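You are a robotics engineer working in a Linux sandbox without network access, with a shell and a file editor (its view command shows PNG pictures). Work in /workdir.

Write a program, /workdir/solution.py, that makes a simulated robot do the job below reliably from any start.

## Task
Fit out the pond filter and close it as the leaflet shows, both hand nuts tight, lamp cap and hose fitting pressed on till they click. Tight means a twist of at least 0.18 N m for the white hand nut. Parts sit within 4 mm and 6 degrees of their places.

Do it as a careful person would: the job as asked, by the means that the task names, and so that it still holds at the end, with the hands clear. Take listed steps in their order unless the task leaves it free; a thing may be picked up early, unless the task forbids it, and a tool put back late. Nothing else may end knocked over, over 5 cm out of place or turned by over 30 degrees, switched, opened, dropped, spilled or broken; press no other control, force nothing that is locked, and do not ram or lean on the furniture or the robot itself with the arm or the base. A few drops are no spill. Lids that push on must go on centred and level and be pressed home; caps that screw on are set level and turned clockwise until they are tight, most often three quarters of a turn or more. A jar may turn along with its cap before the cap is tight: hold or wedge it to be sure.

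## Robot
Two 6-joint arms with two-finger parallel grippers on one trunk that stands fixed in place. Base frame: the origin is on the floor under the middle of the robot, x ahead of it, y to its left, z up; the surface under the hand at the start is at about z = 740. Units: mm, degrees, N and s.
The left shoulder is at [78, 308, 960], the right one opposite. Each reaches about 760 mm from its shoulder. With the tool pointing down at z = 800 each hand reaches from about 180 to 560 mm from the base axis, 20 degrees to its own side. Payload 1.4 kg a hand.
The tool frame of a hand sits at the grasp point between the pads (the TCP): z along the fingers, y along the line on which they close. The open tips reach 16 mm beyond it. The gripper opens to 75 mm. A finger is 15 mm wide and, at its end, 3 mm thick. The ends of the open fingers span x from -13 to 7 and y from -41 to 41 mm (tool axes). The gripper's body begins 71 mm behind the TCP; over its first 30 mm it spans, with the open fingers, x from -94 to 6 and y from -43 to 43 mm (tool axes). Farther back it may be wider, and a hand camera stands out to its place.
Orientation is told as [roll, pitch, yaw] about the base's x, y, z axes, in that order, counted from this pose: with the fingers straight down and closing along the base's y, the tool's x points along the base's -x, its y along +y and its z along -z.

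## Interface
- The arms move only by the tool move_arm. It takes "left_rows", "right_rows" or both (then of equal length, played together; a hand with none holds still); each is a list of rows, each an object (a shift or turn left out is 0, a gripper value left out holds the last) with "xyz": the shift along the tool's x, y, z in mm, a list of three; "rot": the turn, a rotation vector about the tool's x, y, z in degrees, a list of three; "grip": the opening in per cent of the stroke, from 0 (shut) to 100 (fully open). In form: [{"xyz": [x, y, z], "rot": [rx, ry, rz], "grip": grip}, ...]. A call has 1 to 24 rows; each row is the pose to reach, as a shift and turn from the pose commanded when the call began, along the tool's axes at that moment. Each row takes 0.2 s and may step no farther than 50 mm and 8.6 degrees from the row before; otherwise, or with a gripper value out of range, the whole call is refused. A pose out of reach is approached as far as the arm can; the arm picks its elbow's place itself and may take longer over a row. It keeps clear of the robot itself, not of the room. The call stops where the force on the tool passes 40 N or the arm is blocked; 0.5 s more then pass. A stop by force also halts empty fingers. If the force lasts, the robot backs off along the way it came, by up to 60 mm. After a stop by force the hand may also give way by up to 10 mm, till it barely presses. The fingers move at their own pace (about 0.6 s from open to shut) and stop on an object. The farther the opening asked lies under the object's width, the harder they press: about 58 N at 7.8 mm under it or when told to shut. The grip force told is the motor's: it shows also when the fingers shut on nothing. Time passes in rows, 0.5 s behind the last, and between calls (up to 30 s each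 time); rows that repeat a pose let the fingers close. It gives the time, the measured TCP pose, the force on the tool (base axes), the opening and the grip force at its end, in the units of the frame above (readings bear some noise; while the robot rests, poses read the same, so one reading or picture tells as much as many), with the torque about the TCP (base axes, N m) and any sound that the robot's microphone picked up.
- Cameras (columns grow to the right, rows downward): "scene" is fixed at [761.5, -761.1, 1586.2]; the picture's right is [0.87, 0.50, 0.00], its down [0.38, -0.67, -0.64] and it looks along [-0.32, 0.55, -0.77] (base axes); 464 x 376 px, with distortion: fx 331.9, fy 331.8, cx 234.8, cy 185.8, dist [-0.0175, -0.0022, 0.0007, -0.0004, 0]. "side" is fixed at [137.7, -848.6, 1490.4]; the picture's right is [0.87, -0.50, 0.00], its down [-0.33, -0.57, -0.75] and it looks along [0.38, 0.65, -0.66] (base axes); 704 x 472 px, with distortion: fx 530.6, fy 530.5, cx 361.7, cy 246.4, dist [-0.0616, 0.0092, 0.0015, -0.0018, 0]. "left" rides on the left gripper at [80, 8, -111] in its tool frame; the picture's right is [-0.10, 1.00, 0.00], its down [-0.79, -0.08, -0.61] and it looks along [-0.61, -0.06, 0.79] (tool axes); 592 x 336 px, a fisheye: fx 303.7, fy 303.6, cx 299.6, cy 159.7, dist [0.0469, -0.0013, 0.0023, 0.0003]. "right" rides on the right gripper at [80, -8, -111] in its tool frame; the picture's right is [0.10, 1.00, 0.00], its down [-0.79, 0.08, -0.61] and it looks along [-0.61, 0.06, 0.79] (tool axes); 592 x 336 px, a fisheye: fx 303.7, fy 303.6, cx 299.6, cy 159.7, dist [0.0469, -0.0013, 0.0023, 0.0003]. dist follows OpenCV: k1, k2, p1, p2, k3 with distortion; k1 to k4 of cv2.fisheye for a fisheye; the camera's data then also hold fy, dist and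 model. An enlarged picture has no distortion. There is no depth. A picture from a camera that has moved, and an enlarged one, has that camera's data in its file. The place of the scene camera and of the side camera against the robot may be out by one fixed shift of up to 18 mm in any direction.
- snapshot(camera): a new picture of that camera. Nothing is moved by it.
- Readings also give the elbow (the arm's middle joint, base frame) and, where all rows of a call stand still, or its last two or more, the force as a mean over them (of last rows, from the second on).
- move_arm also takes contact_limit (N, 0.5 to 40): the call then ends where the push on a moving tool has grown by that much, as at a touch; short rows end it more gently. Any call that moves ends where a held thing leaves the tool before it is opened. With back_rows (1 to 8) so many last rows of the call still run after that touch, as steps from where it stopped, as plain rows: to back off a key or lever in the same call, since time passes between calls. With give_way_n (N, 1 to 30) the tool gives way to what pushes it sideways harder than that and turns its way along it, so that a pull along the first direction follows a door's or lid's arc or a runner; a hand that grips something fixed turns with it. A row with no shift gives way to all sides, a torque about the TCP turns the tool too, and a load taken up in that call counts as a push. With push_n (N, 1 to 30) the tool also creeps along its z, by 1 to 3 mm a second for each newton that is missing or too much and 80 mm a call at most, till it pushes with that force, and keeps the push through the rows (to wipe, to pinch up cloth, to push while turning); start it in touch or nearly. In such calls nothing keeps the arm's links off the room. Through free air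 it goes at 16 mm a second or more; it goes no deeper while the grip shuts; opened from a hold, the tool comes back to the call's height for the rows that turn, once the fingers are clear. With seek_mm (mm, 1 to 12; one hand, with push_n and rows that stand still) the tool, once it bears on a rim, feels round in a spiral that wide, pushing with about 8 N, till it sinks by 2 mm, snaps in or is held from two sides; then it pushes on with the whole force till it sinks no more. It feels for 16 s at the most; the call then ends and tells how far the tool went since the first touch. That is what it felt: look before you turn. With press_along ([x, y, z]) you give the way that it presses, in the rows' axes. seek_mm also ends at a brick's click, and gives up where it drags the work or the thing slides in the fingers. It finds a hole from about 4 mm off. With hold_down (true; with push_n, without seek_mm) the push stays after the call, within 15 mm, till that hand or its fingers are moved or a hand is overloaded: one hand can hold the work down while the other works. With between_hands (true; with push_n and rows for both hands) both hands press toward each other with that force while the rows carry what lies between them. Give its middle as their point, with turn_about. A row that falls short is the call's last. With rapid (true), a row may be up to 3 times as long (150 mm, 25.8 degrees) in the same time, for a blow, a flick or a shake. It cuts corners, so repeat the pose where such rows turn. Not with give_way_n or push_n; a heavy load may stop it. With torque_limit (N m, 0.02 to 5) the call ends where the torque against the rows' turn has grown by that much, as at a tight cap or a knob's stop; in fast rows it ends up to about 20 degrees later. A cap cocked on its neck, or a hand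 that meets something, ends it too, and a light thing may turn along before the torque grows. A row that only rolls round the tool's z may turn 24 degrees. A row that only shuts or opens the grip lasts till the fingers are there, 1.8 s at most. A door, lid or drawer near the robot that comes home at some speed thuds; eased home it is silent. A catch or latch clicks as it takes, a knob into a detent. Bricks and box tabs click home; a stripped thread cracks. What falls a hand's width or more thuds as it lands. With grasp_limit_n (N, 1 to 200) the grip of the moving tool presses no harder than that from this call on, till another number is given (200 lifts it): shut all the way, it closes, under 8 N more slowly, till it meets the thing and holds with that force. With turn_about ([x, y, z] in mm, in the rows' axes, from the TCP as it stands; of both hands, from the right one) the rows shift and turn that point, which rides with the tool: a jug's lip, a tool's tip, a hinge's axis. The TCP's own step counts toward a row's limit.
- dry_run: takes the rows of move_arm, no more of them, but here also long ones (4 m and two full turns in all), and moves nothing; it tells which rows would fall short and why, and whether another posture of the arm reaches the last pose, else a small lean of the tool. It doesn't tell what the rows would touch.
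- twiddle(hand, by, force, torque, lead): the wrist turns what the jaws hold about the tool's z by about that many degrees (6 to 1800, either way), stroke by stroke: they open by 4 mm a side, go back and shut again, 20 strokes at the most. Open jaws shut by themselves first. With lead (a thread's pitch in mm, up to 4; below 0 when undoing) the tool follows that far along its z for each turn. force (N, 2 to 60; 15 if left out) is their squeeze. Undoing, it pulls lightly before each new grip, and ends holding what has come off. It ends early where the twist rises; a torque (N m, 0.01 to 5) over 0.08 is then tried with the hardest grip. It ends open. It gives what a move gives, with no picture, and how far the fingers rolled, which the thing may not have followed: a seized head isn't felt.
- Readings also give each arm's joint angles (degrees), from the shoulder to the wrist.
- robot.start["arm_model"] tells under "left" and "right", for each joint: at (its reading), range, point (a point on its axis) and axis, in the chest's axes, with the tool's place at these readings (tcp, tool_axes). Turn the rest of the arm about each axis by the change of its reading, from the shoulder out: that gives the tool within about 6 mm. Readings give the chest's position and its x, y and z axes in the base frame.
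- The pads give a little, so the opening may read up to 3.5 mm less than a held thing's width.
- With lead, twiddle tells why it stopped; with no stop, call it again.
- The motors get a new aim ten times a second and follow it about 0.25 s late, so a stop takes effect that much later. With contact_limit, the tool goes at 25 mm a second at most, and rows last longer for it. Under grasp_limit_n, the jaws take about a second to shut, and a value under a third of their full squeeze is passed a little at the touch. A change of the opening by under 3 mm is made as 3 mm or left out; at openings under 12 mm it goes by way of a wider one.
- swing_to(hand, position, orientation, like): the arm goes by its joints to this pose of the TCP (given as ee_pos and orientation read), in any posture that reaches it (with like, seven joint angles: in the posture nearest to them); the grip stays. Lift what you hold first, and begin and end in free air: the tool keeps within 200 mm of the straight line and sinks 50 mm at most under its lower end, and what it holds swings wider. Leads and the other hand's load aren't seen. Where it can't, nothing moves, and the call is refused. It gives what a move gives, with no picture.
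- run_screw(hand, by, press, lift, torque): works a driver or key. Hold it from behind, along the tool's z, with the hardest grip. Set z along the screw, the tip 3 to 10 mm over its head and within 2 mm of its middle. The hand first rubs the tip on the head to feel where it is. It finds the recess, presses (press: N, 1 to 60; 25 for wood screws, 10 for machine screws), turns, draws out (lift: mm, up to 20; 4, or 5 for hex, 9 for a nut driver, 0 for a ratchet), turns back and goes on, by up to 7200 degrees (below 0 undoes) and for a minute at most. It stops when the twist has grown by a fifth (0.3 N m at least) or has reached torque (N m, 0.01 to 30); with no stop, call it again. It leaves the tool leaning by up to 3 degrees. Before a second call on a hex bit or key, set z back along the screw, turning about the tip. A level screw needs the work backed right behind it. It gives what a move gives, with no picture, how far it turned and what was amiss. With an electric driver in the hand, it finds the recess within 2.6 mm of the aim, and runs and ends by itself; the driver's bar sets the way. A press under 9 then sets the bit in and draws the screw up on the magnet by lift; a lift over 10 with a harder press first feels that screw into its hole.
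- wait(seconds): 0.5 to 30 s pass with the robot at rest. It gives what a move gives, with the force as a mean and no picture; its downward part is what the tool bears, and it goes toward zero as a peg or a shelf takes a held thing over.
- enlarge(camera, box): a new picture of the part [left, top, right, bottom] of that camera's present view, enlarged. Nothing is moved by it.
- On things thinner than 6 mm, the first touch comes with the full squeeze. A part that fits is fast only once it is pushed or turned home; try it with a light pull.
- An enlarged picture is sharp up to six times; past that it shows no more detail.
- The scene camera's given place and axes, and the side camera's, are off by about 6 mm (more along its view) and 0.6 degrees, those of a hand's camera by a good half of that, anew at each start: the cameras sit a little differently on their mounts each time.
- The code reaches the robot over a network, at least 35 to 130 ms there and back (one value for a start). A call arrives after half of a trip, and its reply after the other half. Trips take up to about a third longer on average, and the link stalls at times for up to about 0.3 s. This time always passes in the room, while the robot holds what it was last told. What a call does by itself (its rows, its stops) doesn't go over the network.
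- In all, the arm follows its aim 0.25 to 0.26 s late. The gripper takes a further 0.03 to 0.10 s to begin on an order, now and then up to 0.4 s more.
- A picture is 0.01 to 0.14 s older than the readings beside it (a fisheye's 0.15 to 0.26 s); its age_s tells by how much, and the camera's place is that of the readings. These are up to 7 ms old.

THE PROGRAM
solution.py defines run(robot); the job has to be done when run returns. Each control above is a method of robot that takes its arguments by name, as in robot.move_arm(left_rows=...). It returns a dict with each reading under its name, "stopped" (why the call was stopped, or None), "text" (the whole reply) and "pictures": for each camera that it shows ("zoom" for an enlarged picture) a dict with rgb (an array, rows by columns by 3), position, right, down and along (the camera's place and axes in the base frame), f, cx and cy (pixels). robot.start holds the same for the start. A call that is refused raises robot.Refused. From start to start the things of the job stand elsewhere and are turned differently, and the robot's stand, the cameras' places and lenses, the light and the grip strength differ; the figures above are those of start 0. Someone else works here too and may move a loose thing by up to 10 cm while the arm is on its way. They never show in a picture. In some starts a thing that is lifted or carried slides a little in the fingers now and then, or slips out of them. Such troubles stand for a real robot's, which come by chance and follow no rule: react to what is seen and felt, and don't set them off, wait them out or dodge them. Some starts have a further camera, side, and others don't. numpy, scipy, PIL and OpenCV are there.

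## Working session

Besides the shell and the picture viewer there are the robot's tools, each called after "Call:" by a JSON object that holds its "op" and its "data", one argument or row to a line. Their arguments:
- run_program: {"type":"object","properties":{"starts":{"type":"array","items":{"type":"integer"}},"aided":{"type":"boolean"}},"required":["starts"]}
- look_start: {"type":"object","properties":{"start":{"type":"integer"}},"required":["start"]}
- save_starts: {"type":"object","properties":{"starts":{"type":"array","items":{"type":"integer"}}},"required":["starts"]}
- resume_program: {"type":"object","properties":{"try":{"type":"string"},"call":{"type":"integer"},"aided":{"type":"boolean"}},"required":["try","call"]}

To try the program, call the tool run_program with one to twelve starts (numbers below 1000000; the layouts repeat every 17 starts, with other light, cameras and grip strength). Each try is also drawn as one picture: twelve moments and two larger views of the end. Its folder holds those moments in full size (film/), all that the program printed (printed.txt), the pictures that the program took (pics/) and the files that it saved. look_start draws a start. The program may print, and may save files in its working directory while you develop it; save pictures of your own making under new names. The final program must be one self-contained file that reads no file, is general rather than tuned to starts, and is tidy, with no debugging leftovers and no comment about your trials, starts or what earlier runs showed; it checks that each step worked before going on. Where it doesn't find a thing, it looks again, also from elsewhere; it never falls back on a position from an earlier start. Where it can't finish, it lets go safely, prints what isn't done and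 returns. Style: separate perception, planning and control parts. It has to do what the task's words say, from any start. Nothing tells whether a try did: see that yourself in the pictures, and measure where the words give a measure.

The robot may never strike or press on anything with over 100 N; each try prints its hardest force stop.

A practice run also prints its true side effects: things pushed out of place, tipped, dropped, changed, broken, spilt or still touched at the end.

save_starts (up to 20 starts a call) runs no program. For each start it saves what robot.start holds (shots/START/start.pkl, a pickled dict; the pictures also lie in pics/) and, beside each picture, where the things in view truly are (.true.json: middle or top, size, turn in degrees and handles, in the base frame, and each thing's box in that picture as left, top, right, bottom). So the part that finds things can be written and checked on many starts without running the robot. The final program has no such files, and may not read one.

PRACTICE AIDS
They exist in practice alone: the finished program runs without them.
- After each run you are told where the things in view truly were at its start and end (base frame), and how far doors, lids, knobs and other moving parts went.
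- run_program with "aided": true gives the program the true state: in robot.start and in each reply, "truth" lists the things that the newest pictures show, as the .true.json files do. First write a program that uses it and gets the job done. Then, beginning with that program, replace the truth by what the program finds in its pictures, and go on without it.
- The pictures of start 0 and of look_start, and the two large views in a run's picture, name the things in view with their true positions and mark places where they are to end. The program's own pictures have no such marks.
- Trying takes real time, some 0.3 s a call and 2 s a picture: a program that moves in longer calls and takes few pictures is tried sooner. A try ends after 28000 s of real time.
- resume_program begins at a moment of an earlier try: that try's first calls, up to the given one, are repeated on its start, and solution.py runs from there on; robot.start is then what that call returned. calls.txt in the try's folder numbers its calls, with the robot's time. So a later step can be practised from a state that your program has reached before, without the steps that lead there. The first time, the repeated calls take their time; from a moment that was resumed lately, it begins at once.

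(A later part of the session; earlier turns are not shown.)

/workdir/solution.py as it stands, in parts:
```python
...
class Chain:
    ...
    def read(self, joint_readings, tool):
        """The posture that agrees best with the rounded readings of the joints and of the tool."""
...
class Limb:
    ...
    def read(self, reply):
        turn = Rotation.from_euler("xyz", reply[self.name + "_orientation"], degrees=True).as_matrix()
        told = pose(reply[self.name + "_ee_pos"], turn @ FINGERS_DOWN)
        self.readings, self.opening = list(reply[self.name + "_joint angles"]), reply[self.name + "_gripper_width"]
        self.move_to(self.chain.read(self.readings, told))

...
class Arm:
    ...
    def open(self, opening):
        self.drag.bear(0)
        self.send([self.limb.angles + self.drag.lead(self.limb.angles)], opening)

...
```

```bash
cd /workdir; grep -v "track\|merits" runs/044_start107/log.txt | cut -c1-120 | head -70; rm -rf backups/src_c13a; cp -r src backups/src_c13a; python3 tools/final.py /workdir/solution.py; cp solution.py backups/final_c13a.py; wc -l solution.py; grep -n "note(\|dev.json\|pickle" solution.py | head; awk 'length>120' solution.py | head -3; diff backups/final_c12a.py solution.py
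```

```text
  74     0 == BEGIN white divider cpu 1
  74     0   route [('left', [410.0, 2.0, 747.0], 15)] 6.08
  74     0   leg left Style(reserve=1, gap=5, cramped=False, swivel=0)
  80   172   settle [-1.2  0.8  0.1  0.3  0.2  0. ]
  81   174   settle [-1.1  0.3  0.   0.2  0.1 -0. ]
  82   176   settle [-0.7  0.3  0.   0.2 -0.  -0.5]
  84   178   settle [-2.9  1.1 -1.8 -0.   0.5 -0. ]
  85   180   settle [-0.5  0.5 -0.6  0.   0.1  0.1]
  86   182   shut 3.4 4
  92   199   inspect white divider [  0.2  -0.8 116.3] [-0.3  0.4  0.2] sd [0.2 0.2 0.2] [0.1 0.1 0.1] grip [ 1.3 -0.1  
  93   202   settle [-0.2 -0.  -0.5  0.1 -0.   0.1]
  95   202   inspect white divider [  2.4   1.5 107.6] [ 0.4 -0.5 -0.3] sd [0.2 0.2 0.2] [0.1 0.1 0.1] grip [ 1.3 -0.2 -
  95   202   settle [-0.7 -0.3 -0.5  0.1 -0.   0.5]
  96   206   dropped 100 95.25
  96   206   settle [ 1.   0.1 -0.1  0.9 -0.7  0.1]
  97   208   settle [ 0.1 -0.1 -0.2  0.7 -0.5  0.1]
  99   208   inspect white divider [ 2.   1.  95.7] [-0.4  0.2 -0.3] sd [0.2 0.2 0.2] [0.1 0.1 0.1] grip [ 1.4 -0.2 -0.3
  99   208   settle [-1.9  0.1 -0.2  0.7 -0.4  0.7]
 100   210   settle [-1.3  0.1 -0.2  0.7 -0.5  0.7]
 101   212   settle [-1.5  0.2 -0.2  0.7 -0.5  0.7]
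 102   214   settle [-1.5  0.2 -0.2  0.7 -0.5  0.7]
 103   215   settle [-1.   0.1 -0.3  0.7 -0.5  0.7]
 104   217   settle [-1.2  0.1 -0.3  0.7 -0.5  0.6]
 105   218   settle [-2.   0.3 -0.2  0.7 -0.5  0.7]
 106   220   settle [-1.4  0.2 -0.3  0.7 -0.5  0.8]
 107   222   settle [-0.6  0.  -0.4  0.6 -0.5  0.6]
 108   224   dropped 89 81.16
 113   234   press 6.0 [  3.2  -2.1   9.2  20.  250.   70. ] [406.7   1.8 829.8]
 114   235   seated 1.72
 116   235   inspect white divider [ 0.4 -0.4  1.4] [ 0.1 -0.3 -0.2] sd [0.2 0.3 0.2] [0.1 0.1 0.1] grip [ 1.2 -0.1 -0.3
 121   242   left white divider [ 0.1 -0.3  1.8] [ 0.   1.2 -0.1] sd [0.7 0.4 0.4] [0.3 0.5 0.6] grip 
 121   242 == BEGIN brush 1 cpu 10
 121   242   route [('left', [459.0, 137.0, 747.0], 7)] 7.07
 121   242   leg left Style(reserve=1, gap=5, cramped=False, swivel=0)
 126   250   settle [-0.2 -1.6  0.  -0.3  0.2 -0.1]
 127   252   settle [-0.6 -0.2  0.   0.1  0.3  0. ]
 129   255   settle [-2.4 -1.8 -1.3 -0.2  0.2  0.1]
 130   257   settle [-0.9 -0.9 -0.5 -0.   0.  -0.6]
 131   258   shut 14.0 15
 137   272   inspect brush 1 [-11.6  -1.9 112.3] [ 0.3  8.2 -0. ] sd [0.2 0.2 0.2] [0.1 0.1 1.2] grip [-0.9 -0.1  2.5 -0
 138   276   settle [-0.4  0.4 -0.4  0.4 -0.1  0. ]
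 139   278   dropped 100 93.07
 142   285   settle [ 0.9  0.7 -0.2  0.3 -0.4  0. ]
 144   285   inspect brush 1 [-1.   1.1 35. ] [ 0.4  0.1 -0.1] sd [0.5 0.3 0.2] [0.2 0.3 1.2] grip [-0.9 -0.1  2.3 -0.6 
 144   285   settle [ 2.6  2.1 -0.3  0.3 -0.2  0. ]
 145   288   settle [-2.4  0.2 -0.4 -0.   0.2  0. ]
 146   290   settle [ 0.8 -1.  -0.4 -0.2 -0.2  0. ]
 147   292   dropped 28 29.55
 148   294   press 6.0 [  0.2   0.3   9.2 -40.   50.   30. ] [459.4 141.3 865.3]
 149   295   pushed 28 30.06
 150   296   settle [ 0.4 -0.4  0.9  0.2 -0.3  0. ]
 152   296   inspect brush 1 [-1.   2.4 31. ] [ 0.5 -0.2 -2.4] sd [0.6 0.3 0.3] [0.2 0.4 1.2] grip [-0.8 -0.1  2.4 -0.5 
 152   296   settle [ 1.8 -1.5  1.   0.2 -0.   0. ]
 153   299   settle [-1.1 -0.7 -1.7 -0.4  0.5  0. ]
 154   301   settle [ 2.9 -1.5  0.5  0.1 -0.1  0. ]
 155   302   settle [-0.9 -0.6  0.5  0.2  0.4  0. ]
 156   304   dropped 28 29.92
 157   306   press 6.0 [  0.2   0.5   8.8 -60.   30.  -30. ] [458.9 140.3 865.2]
 158   307   pushed 28 30.24
 159   309   settle [-0.8 -0.1 -0.   0.1  0.4  0. ]
 161   309   inspect brush 1 [ 2.8  2.6 34.5] [ 0.6 -2.1 -1.9] sd [0.4 0.3 0.2] [0.2 0.3 1.2] grip [-0.4 -0.2  2.1 -0.6 
 161   309   settle [-3.2 -0.  -0.1  0.1  1.2  0. ]
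 162   312   settle [ 1.6 -0.4 -0.1 -0.2 -0.1  0. ]
 163   314   settle [ 1.2 -0.3 -0.1 -0.2 -0.   0. ]
 164   315   settle [ 0.7 -0.3 -0.2 -0.2  0.1  0. ]
 165   318   dropped 28 29.88
 166   319   press 6.0 [  1.3  -0.2   9.9 -20.   10.  -10. ] [458.3 140.6 865.4]
 167   320   pushed 28 30.01
 168   322   settle [ 0.1 -0.1  0.9  0.1  0.   0. ]
 170   322   inspect brush 1 [ 6.1  0.8 35.3] [ 0.3 -2.9 -1.5] sd [1.4 0.7 0.6] [0.4 0.6 1.6] grip [-3.7 -0.2 -1.4 -0.3 
unused numpy
unused local edges {'eye'}
write-only attrs set()
undefined set()
2789 lines
2788 solution.py
114a115,117
> SHOULDER, ELBOW, WRIST = 1, 2, 3
> 
> 
140c143
<         self.limits[2, 0] = self.LEAST_BEND - np.angle(self.upper / self.fore)
---
>         self.limits[ELBOW, 0] = self.LEAST_BEND - np.angle(self.upper / self.fore)
541c544
<     def __init__(self, shape, symmetry=1, holds=(), squeeze=40, weight=0.4, yaws=None, pinches=()):
---
>     def __init__(self, shape, symmetry=1, holds=(), squeeze=40, weight=0.4, yaws=None, pinches=(), stands=True):
543c546
<         self.holds, self.pinches = holds, pinches
---
>         self.holds, self.pinches, self.stands = holds, pinches, stands
586,587c589,591
<             "rack": Part(rack_shape()), "yellow divider": Part(divider_shape("yellow", (6, 42)), 2, edge),
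<             "white divider": Part(divider_shape("white", (44, 80)), 2, edge),
---
>             "rack": Part(rack_shape()),
>             "yellow divider": Part(divider_shape("yellow", (6, 42)), 2, edge, stands=False),
>             "white divider": Part(divider_shape("white", (44, 80)), 2, edge, stands=False),
973c977
<         self.angles, self.play = None, np.zeros(6)
---
>         self.angles, self.play, self.limits = None, np.zeros(6), self.chain.limits.copy()
1013c1017,1020
<         return self.chain.room(postures - self.errors.value[:6])
---
>         """As the chain's, but a wrist that is truly bent farther than it reads may meet its stop early."""
>         readings = postures - self.errors.value[:6]
>         stop = min(self.limits[WRIST, 1], self.chain.limits[WRIST, 1] - 2 * self.errors.value[WRIST])
>         return np.minimum(self.chain.room(readings), stop - readings[..., WRIST])
1017,1018c1024,1025
<         offset[2] = 0
<         return np.clip(postures, self.chain.limits[:, 0] + offset, self.chain.limits[:, 1] + offset)
---
>         offset[ELBOW] = 0
>         return np.clip(postures, self.limits[:, 0] + offset, self.limits[:, 1] + offset)
1690c1697,1698
<         self.all_costs[above] = self.reach(self.tools[above], 0) + 0.3 * self.reach(self.tools[above], station.lift)
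---
>         low, high = (self.reach(self.tools[above], height) for height in (0, station.lift))
>         self.all_costs[above] = (np.maximum(low, high) if station.gates else low) + 0.3 * high
1844c1852,1853
<             ways.add(spare_stations(world.things, thing.name) + free_spots(world, thing, rest_numbers))
---
>             ways.add(spare_stations(world.things, thing.name))
>             ways.add(free_spots(world, thing, rest_numbers) if thing.part.stands else [])
1882,1883c1891,1892
<     def inside(x, y, *gates, push=6.0, stray=0.5):
<         return Station(tank, pose((x, y, FLOOR)), RIM - FLOOR + 14, gates, push, 2, stray=stray)
---
>     def inside(x, y, *gates, push=6.0, care=2, stray=0.5):
>         return Station(tank, pose((x, y, FLOOR)), RIM - FLOOR + 14, gates, push, care, stray=stray)
1891c1900
<             "standpipe": inside(OUTLET_X, 0, (100, 3, 3), (13, 0.6, 0.6), push=20),
---
>             "standpipe": inside(OUTLET_X, 0, (100, 3, 3), (13, 0.6, 0.6), push=20, care=3),
1897,1898c1906,1907
<             "hose fitting": Station(lid, pose((INLET_X, 0, 0.2)), 28, ((12, 0.5, 0.5),), 42, 5, True),
<             "lamp cap": Station(lid, pose((OUTLET_X, 0, 5)), 38, ((23.4, 1.5, 1.5), (11, 0.5, 0.5)), 16, 5, True)}
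---
>             "hose fitting": Station(lid, pose((INLET_X, 0, 0.2)), 28, ((12, 0.5, 0.5),), 42, 7, True),
>             "lamp cap": Station(lid, pose((OUTLET_X, 0, 5)), 38, ((23.4, 1.5, 1.5), (11, 0.5, 0.5)), 16, 7, True)}
1902c1911,1913
<     """Raised places where a hand can leave a part to take it anew: across the open tank, or on the closed lid."""
---
>     """Where a hand can leave a part to take it anew: in the rack, across the open tank, or on the closed lid."""
>     if not things[name].part.stands:
>         return [Station(things["rack"], pose(IN_RACK[name]), 45, ((22, 0.6, 3),), 3, 2)]
1985a1997,1998
>         self.command_range = limb.chain.limits.T + [[0.2 * DEG], [-0.2 * DEG]]
>         self.command_range[0, ELBOW] -= limb.chain.LEAST_BEND
2029c2042
<         postures = []
---
>         postures, commands = [], list(np.clip(commands, *self.command_range))
2056c2069
<         """Moves through true postures and comes to rest. Free moves teach it the joints' friction."""
---
>         """Moves through true postures and comes to rest. Free moves teach it friction, or where the wrist stops."""
2072,2073c2085,2089
<         if free:
<             self.drag.learn(rows[-1], ways, rows[-1] - self.limb.angles)
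---
>         misses, wrist = rows[-1] - self.limb.angles, self.limb.angles[WRIST]
>         if free and misses[WRIST] > 2 * DEG and wrist > self.chain.limits[WRIST, 1] - 12 * DEG:
>             self.limb.limits[WRIST, 1] = wrist
>         elif free:
>             self.drag.learn(rows[-1], ways, misses)
2095c2111
<         subsets = sorted(map(np.array, itertools.product((False, True), repeat=6)), key=self.SCATTER.__matmul__)[1:]
---
>         subsets = np.array(sorted(itertools.product((0, 1), repeat=6), key=self.SCATTER.dot)[1:])
2101c2117
<                 arc = slopes[:, 1] / slopes[2, 1]
---
>                 arc = slopes[:, SHOULDER] / slopes[2, SHOULDER]
2106,2111c2122,2126
<             for joints in subsets:
<                 rows = weights @ slopes * joints
<                 change = np.linalg.solve(rows.T @ rows + np.eye(6) * 40, rows.T @ weights @ miss)
<                 if abs(weights @ (miss - slopes @ change)).max() < 0.75:
<                     break
<             self.follow([self.limb.within_limits(self.limb.true_angles() + change)], 0.4)
---
>             rows, posture = weights @ slopes * subsets[:, None], self.limb.true_angles()
>             changes = np.linalg.solve(rows.swapaxes(1, 2) @ rows + np.eye(6) * 40, (weights @ miss @ rows)[..., None])
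>             options = self.limb.within_limits(posture + changes[..., 0])
>             remains = abs((miss - (options - posture) @ slopes.T) @ weights.T).max(1)
>             self.follow([options[np.maximum(remains, 0.75).argmin()]], 0.4)
2115c2130,2131
<         self.follow([self.limb.true_angles() - np.eye(6)[1] * depth / self.slopes(point)[2, 1]], 0.15, free=False)
---
>         change = np.eye(6)[SHOULDER] * depth / self.slopes(point)[2, SHOULDER]
>         self.follow([self.limb.true_angles() - change], 0.15, free=False)
2245a2262
>         self.base = self.world.things["rack" if self.station.holder is self.world.things["rack"] else "tank"]
2364,2366c2381,2384
<         tank = self.world.things["tank"].frame
<         middle = np.clip(apply(inverse(tank), self.station.frame[:3, 3])[0], -85, 85)
<         return apply(tank, [(middle + x, y, LID_TOP) for x in both(75) for y in both(75)])
---
>         """Points round the station, on top of the tank or the rack, that the pictures are to show."""
>         middle = np.clip(apply(inverse(self.base.frame), self.station.frame[:3, 3])[0], -85, 85)
>         level = min(LID_TOP, self.base.shape.high[2])
>         return apply(self.base.frame, [(middle + x, y, level) for x in both(75) for y in both(75)])
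2373,2374c2391,2392
<         """Tells whether the tank, or the lid on it, is where the map has it. None if too little shows."""
<         tank, lid = self.world.things["tank"], self.world.things["lid"]
---
>         """Tells whether the base, or the lid on it, is where the map has it. None if too little shows."""
>         base, lid = self.base, self.world.things["lid"]
2377c2395
<                         for thing in ((tank, lid) if lid.holder is tank else (tank,))])
---
>                         for thing in ((base, lid) if lid.holder is base else (base,))])
2392c2410
<             raise Moved(self.world.things["tank"])
---
>             raise Moved(self.base)
2403,2404c2421,2422
<     def enter(self, height, *play):
<         """Gets the thing through a gate, and tries anew if it lands on the edge."""
---
>     def enter(self, attempt, height, *play):
>         """Tries to get the thing through a gate. It may land on the edge."""
2407,2422c2425,2447
<         for attempt in range(8):
<             if self.height < height - 3:
<                 return
<             if abs(self.height - height - HOVER) > 4:
<                 if not self.lower_to(height + HOVER + 1):
<                     raise Trouble(f"the {self.thing.name} is caught on the way down")
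<             if min(play) < 1.4 or attempt:
<                 self.aim(height, tolerances * (3, 3, 1, 1, 1, 3))
<                 self.inspect(slipped=attempt > 1)
<             self.aim(height, tolerances, self.station.stray * max(0, attempt - 1) * rotation(Z * 2.4 * attempt)[0])
<             self.arm.drop(self.height - height + 7, self.foot)
<             if self.height > height - 3 and height < 30 and self.station.push > 8:
<                 self.arm.press(min(0.6 * self.station.push, 12), self.foot)
<             if self.height > height - 3:
<                 self.arm.drop(self.height - height - HOVER, self.foot)
<         raise Trouble(f"the {self.thing.name} does not go in")
---
>         if attempt:
>             self.arm.drop(self.height - height - HOVER, self.foot)
>         if abs(self.height - height - HOVER) > 4 and not self.lower_to(height + HOVER + 1):
>             raise Trouble(f"the {self.thing.name} is caught on the way down")
>         if min(play) < 1.4 or attempt:
>             self.aim(height, tolerances * (3, 3, 1, 1, 1, 3))
>             self.inspect(slipped=attempt > 1)
>         self.aim(height, tolerances, self.station.stray * max(0, attempt - 1) * rotation(Z * 2.4 * attempt)[0])
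>         self.arm.drop(self.height - height + 7, self.foot)
>         if self.height > height - 3 and height < 30 and self.station.push > 8:
>             self.arm.press(min(0.6 * self.station.push, 12), self.foot)
> 
>     def pass_gates(self):
>         """Works the thing down, always at the highest gate that it is not through."""
>         gates, attempts = self.station.gates, collections.Counter()
>         if self.height < gates[0][0]:
>             self.arm.rise(self.station.lift - self.height)
>         while self.height > gates[-1][0] - 3:
>             gate = next(gate for gate in gates if self.height > gate[0] - 3)
>             if attempts[gate] == 8:
>                 raise Trouble(f"the {self.thing.name} does not go in")
>             self.enter(attempts[gate], *gate)
>             attempts[gate] += 1
2432,2434c2457,2459
<         for gate in station.gates:
<             self.enter(*gate)
<         if not station.gates:
---
>         if station.gates:
>             self.pass_gates()
>         else:
2711c2736
<         """Leaves a thing that is still in a hand on the table, turned about as it is now."""
---
>         """Leaves a thing that is still in a hand on the table, turned about as it is now; a divider in the rack."""
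2712a2738,2743
>         for station in [] if thing.part.stands else spare_stations(self.things, thing.name):
>             transfer = Transfer(self.rig, thing, Leg(limb, grasp_on(thing), limb.frame, station))
>             with contextlib.suppress(Trouble):
>                 transfer.bring()
>                 transfer.put_down()
>                 return transfer.let_go()
```

```bash
cd /workdir; ls backups | tail -5; cmp solution.py backups/final_c13a.py && echo same; wc -l solution.py; python3 -c "import ast;ast.parse(open('solution.py').read());print('ok')"; grep -n "dev.json\|open(" solution.py | head; ls runs | tail -8
```

```text
src_c7a
src_c7b
src_c8a
src_c8b
src_c9a
same
2788 solution.py
ok
2162:    def open(self, opening):
2325:            self.arm.open(self.opening)
2481:        self.arm.open(self.opening)
2490:        arm.open(15)
2496:        arm.open(self.opening)
2559:        self.arm.open(self.opening)
2752:        self.rig.arms[limb].open(thing.width + 2 * GAP)
040_start109
041_start104
041_start106
041_start107
042_start104
042_start107
043_start107
044_start107
```

```bash
cd /workdir; python3 -m pyflakes solution.py 2>&1 | head; python3 -c "
import importlib.util
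s=importlib.util.spec_from_file_location('s','solution.py');m=importlib.util.module_from_spec(s);s.loader.exec_module(m);print(m.run)"; diff backups/final_c12a.py solution.py
```

```text
python3.13: No module named pyflakes
<function run at 0x7f9c5348fba0>
114a115,117
> SHOULDER, ELBOW, WRIST = 1, 2, 3
> 
> 
140c143
<         self.limits[2, 0] = self.LEAST_BEND - np.angle(self.upper / self.fore)
---
>         self.limits[ELBOW, 0] = self.LEAST_BEND - np.angle(self.upper / self.fore)
541c544
<     def __init__(self, shape, symmetry=1, holds=(), squeeze=40, weight=0.4, yaws=None, pinches=()):
---
>     def __init__(self, shape, symmetry=1, holds=(), squeeze=40, weight=0.4, yaws=None, pinches=(), stands=True):
543c546
<         self.holds, self.pinches = holds, pinches
---
>         self.holds, self.pinches, self.stands = holds, pinches, stands
586,587c589,591
<             "rack": Part(rack_shape()), "yellow divider": Part(divider_shape("yellow", (6, 42)), 2, edge),
<             "white divider": Part(divider_shape("white", (44, 80)), 2, edge),
---
>             "rack": Part(rack_shape()),
>             "yellow divider": Part(divider_shape("yellow", (6, 42)), 2, edge, stands=False),
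>             "white divider": Part(divider_shape("white", (44, 80)), 2, edge, stands=False),
973c977
<         self.angles, self.play = None, np.zeros(6)
---
>         self.angles, self.play, self.limits = None, np.zeros(6), self.chain.limits.copy()
1013c1017,1020
<         return self.chain.room(postures - self.errors.value[:6])
---
>         """As the chain's, but a wrist that is truly bent farther than it reads may meet its stop early."""
>         readings = postures - self.errors.value[:6]
>         stop = min(self.limits[WRIST, 1], self.chain.limits[WRIST, 1] - 2 * self.errors.value[WRIST])
>         return np.minimum(self.chain.room(readings), stop - readings[..., WRIST])
1017,1018c1024,1025
<         offset[2] = 0
<         return np.clip(postures, self.chain.limits[:, 0] + offset, self.chain.limits[:, 1] + offset)
---
>         offset[ELBOW] = 0
>         return np.clip(postures, self.limits[:, 0] + offset, self.limits[:, 1] + offset)
1690c1697,1698
<         self.all_costs[above] = self.reach(self.tools[above], 0) + 0.3 * self.reach(self.tools[above], station.lift)
---
>         low, high = (self.reach(self.tools[above], height) for height in (0, station.lift))
>         self.all_costs[above] = (np.maximum(low, high) if station.gates else low) + 0.3 * high
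1844c1852,1853
<             ways.add(spare_stations(world.things, thing.name) + free_spots(world, thing, rest_numbers))
---
>             ways.add(spare_stations(world.things, thing.name))
>             ways.add(free_spots(world, thing, rest_numbers) if thing.part.stands else [])
1882,1883c1891,1892
<     def inside(x, y, *gates, push=6.0, stray=0.5):
<         return Station(tank, pose((x, y, FLOOR)), RIM - FLOOR + 14, gates, push, 2, stray=stray)
---
>     def inside(x, y, *gates, push=6.0, care=2, stray=0.5):
>         return Station(tank, pose((x, y, FLOOR)), RIM - FLOOR + 14, gates, push, care, stray=stray)
1891c1900
<             "standpipe": inside(OUTLET_X, 0, (100, 3, 3), (13, 0.6, 0.6), push=20),
---
>             "standpipe": inside(OUTLET_X, 0, (100, 3, 3), (13, 0.6, 0.6), push=20, care=3),
1897,1898c1906,1907
<             "hose fitting": Station(lid, pose((INLET_X, 0, 0.2)), 28, ((12, 0.5, 0.5),), 42, 5, True),
<             "lamp cap": Station(lid, pose((OUTLET_X, 0, 5)), 38, ((23.4, 1.5, 1.5), (11, 0.5, 0.5)), 16, 5, True)}
---
>             "hose fitting": Station(lid, pose((INLET_X, 0, 0.2)), 28, ((12, 0.5, 0.5),), 42, 7, True),
>             "lamp cap": Station(lid, pose((OUTLET_X, 0, 5)), 38, ((23.4, 1.5, 1.5), (11, 0.5, 0.5)), 16, 7, True)}
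1902c1911,1913
<     """Raised places where a hand can leave a part to take it anew: across the open tank, or on the closed lid."""
---
>     """Where a hand can leave a part to take it anew: in the rack, across the open tank, or on the closed lid."""
>     if not things[name].part.stands:
>         return [Station(things["rack"], pose(IN_RACK[name]), 45, ((22, 0.6, 3),), 3, 2)]
1985a1997,1998
>         self.command_range = limb.chain.limits.T + [[0.2 * DEG], [-0.2 * DEG]]
>         self.command_range[0, ELBOW] -= limb.chain.LEAST_BEND
2029c2042
<         postures = []
---
>         postures, commands = [], list(np.clip(commands, *self.command_range))
2056c2069
<         """Moves through true postures and comes to rest. Free moves teach it the joints' friction."""
---
>         """Moves through true postures and comes to rest. Free moves teach it friction, or where the wrist stops."""
2072,2073c2085,2089
<         if free:
<             self.drag.learn(rows[-1], ways, rows[-1] - self.limb.angles)
---
>         misses, wrist = rows[-1] - self.limb.angles, self.limb.angles[WRIST]
>         if free and misses[WRIST] > 2 * DEG and wrist > self.chain.limits[WRIST, 1] - 12 * DEG:
>             self.limb.limits[WRIST, 1] = wrist
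>         elif free:
>             self.drag.learn(rows[-1], ways, misses)
2095c2111
<         subsets = sorted(map(np.array, itertools.product((False, True), repeat=6)), key=self.SCATTER.__matmul__)[1:]
---
>         subsets = np.array(sorted(itertools.product((0, 1), repeat=6), key=self.SCATTER.dot)[1:])
2101c2117
<                 arc = slopes[:, 1] / slopes[2, 1]
---
>                 arc = slopes[:, SHOULDER] / slopes[2, SHOULDER]
2106,2111c2122,2126
<             for joints in subsets:
<                 rows = weights @ slopes * joints
<                 change = np.linalg.solve(rows.T @ rows + np.eye(6) * 40, rows.T @ weights @ miss)
<                 if abs(weights @ (miss - slopes @ change)).max() < 0.75:
<                     break
<             self.follow([self.limb.within_limits(self.limb.true_angles() + change)], 0.4)
---
>             rows, posture = weights @ slopes * subsets[:, None], self.limb.true_angles()
>             changes = np.linalg.solve(rows.swapaxes(1, 2) @ rows + np.eye(6) * 40, (weights @ miss @ rows)[..., None])
>             options = self.limb.within_limits(posture + changes[..., 0])
>             remains = abs((miss - (options - posture) @ slopes.T) @ weights.T).max(1)
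>             self.follow([options[np.maximum(remains, 0.75).argmin()]], 0.4)
2115c2130,2131
<         self.follow([self.limb.true_angles() - np.eye(6)[1] * depth / self.slopes(point)[2, 1]], 0.15, free=False)
---
>         change = np.eye(6)[SHOULDER] * depth / self.slopes(point)[2, SHOULDER]
>         self.follow([self.limb.true_angles() - change], 0.15, free=False)
2245a2262
>         self.base = self.world.things["rack" if self.station.holder is self.world.things["rack"] else "tank"]
2364,2366c2381,2384
<         tank = self.world.things["tank"].frame
<         middle = np.clip(apply(inverse(tank), self.station.frame[:3, 3])[0], -85, 85)
<         return apply(tank, [(middle + x, y, LID_TOP) for x in both(75) for y in both(75)])
---
>         """Points round the station, on top of the tank or the rack, that the pictures are to show."""
>         middle = np.clip(apply(inverse(self.base.frame), self.station.frame[:3, 3])[0], -85, 85)
>         level = min(LID_TOP, self.base.shape.high[2])
>         return apply(self.base.frame, [(middle + x, y, level) for x in both(75) for y in both(75)])
2373,2374c2391,2392
<         """Tells whether the tank, or the lid on it, is where the map has it. None if too little shows."""
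<         tank, lid = self.world.things["tank"], self.world.things["lid"]
---
>         """Tells whether the base, or the lid on it, is where the map has it. None if too little shows."""
>         base, lid = self.base, self.world.things["lid"]
2377c2395
<                         for thing in ((tank, lid) if lid.holder is tank else (tank,))])
---
>                         for thing in ((base, lid) if lid.holder is base else (base,))])
2392c2410
<             raise Moved(self.world.things["tank"])
---
>             raise Moved(self.base)
2403,2404c2421,2422
<     def enter(self, height, *play):
<         """Gets the thing through a gate, and tries anew if it lands on the edge."""
---
>     def enter(self, attempt, height, *play):
>         """Tries to get the thing through a gate. It may land on the edge."""
2407,2422c2425,2447
<         for attempt in range(8):
<             if self.height < height - 3:
<                 return
<             if abs(self.height - height - HOVER) > 4:
<                 if not self.lower_to(height + HOVER + 1):
<                     raise Trouble(f"the {self.thing.name} is caught on the way down")
<             if min(play) < 1.4 or attempt:
<                 self.aim(height, tolerances * (3, 3, 1, 1, 1, 3))
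<                 self.inspect(slipped=attempt > 1)
<             self.aim(height, tolerances, self.station.stray * max(0, attempt - 1) * rotation(Z * 2.4 * attempt)[0])
<             self.arm.drop(self.height - height + 7, self.foot)
<             if self.height > height - 3 and height < 30 and self.station.push > 8:
<                 self.arm.press(min(0.6 * self.station.push, 12), self.foot)
<             if self.height > height - 3:
<                 self.arm.drop(self.height - height - HOVER, self.foot)
<         raise Trouble(f"the {self.thing.name} does not go in")
---
>         if attempt:
>             self.arm.drop(self.height - height - HOVER, self.foot)
>         if abs(self.height - height - HOVER) > 4 and not self.lower_to(height + HOVER + 1):
>             raise Trouble(f"the {self.thing.name} is caught on the way down")
>         if min(play) < 1.4 or attempt:
>             self.aim(height, tolerances * (3, 3, 1, 1, 1, 3))
>             self.inspect(slipped=attempt > 1)
>         self.aim(height, tolerances, self.station.stray * max(0, attempt - 1) * rotation(Z * 2.4 * attempt)[0])
>         self.arm.drop(self.height - height + 7, self.foot)
>         if self.height > height - 3 and height < 30 and self.station.push > 8:
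>             self.arm.press(min(0.6 * self.station.push, 12), self.foot)
> 
>     def pass_gates(self):
>         """Works the thing down, always at the highest gate that it is not through."""
>         gates, attempts = self.station.gates, collections.Counter()
>         if self.height < gates[0][0]:
>             self.arm.rise(self.station.lift - self.height)
>         while self.height > gates[-1][0] - 3:
>             gate = next(gate for gate in gates if self.height > gate[0] - 3)
>             if attempts[gate] == 8:
>                 raise Trouble(f"the {self.thing.name} does not go in")
>             self.enter(attempts[gate], *gate)
>             attempts[gate] += 1
2432,2434c2457,2459
<         for gate in station.gates:
<             self.enter(*gate)
<         if not station.gates:
---
>         if station.gates:
>             self.pass_gates()
>         else:
2711c2736
<         """Leaves a thing that is still in a hand on the table, turned about as it is now."""
---
>         """Leaves a thing that is still in a hand on the table, turned about as it is now; a divider in the rack."""
2712a2738,2743
>         for station in [] if thing.part.stands else spare_stations(self.things, thing.name):
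>             transfer = Transfer(self.rig, thing, Leg(limb, grasp_on(thing), limb.frame, station))
>             with contextlib.suppress(Trouble):
>                 transfer.bring()
>                 transfer.put_down()
>                 return transfer.let_go()
```

```bash
cd /workdir; sed -n 1,30p solution.py; python3 - <<'E'
import symtable,builtins,importlib.util
s=importlib.util.spec_from_file_location('s','solution.py');m=importlib.util.module_from_spec(s);s.loader.exec_module(m)
t=symtable.symtable(open('solution.py').read(),'s','exec')
def walk(t):
    for y in t.get_symbols():
        if y.is_global() and y.is_referenced() and not hasattr(m,y.get_name()) and not hasattr(builtins,y.get_name()): print('undefined',y.get_name(),t.get_name())
    for c in t.get_children(): walk(c)
walk(t)
E
```

```text
"""Fits out the pond filter and closes it as its leaflet shows.

The file has four parts: the shapes of the things, perception (model fitting in pictures and a
filter that keeps the map and the arms' calibration), planning (grasps and free paths) and
control (the arms, and the steps of the job). Lengths are in mm, angles in radians.
"""
import collections
import contextlib
import copy
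import functools
import itertools

import cv2
import numpy as np
from scipy.sparse.csgraph import dijkstra
from scipy.spatial import ConvexHull
from scipy.spatial.transform import Rotation

# ======================================================================================
# Geometry
# ======================================================================================

DEG = np.pi / 180
X, Y, Z = np.eye(3)
FINGERS_DOWN = np.diag([-1.0, 1.0, -1.0])


def rotation(vector):
    return cv2.Rodrigues(np.array(vector, float))[0]

undefined z top
undefined x top
undefined y top
undefined index top
undefined name top
undefined swivel top
undefined gap top
```

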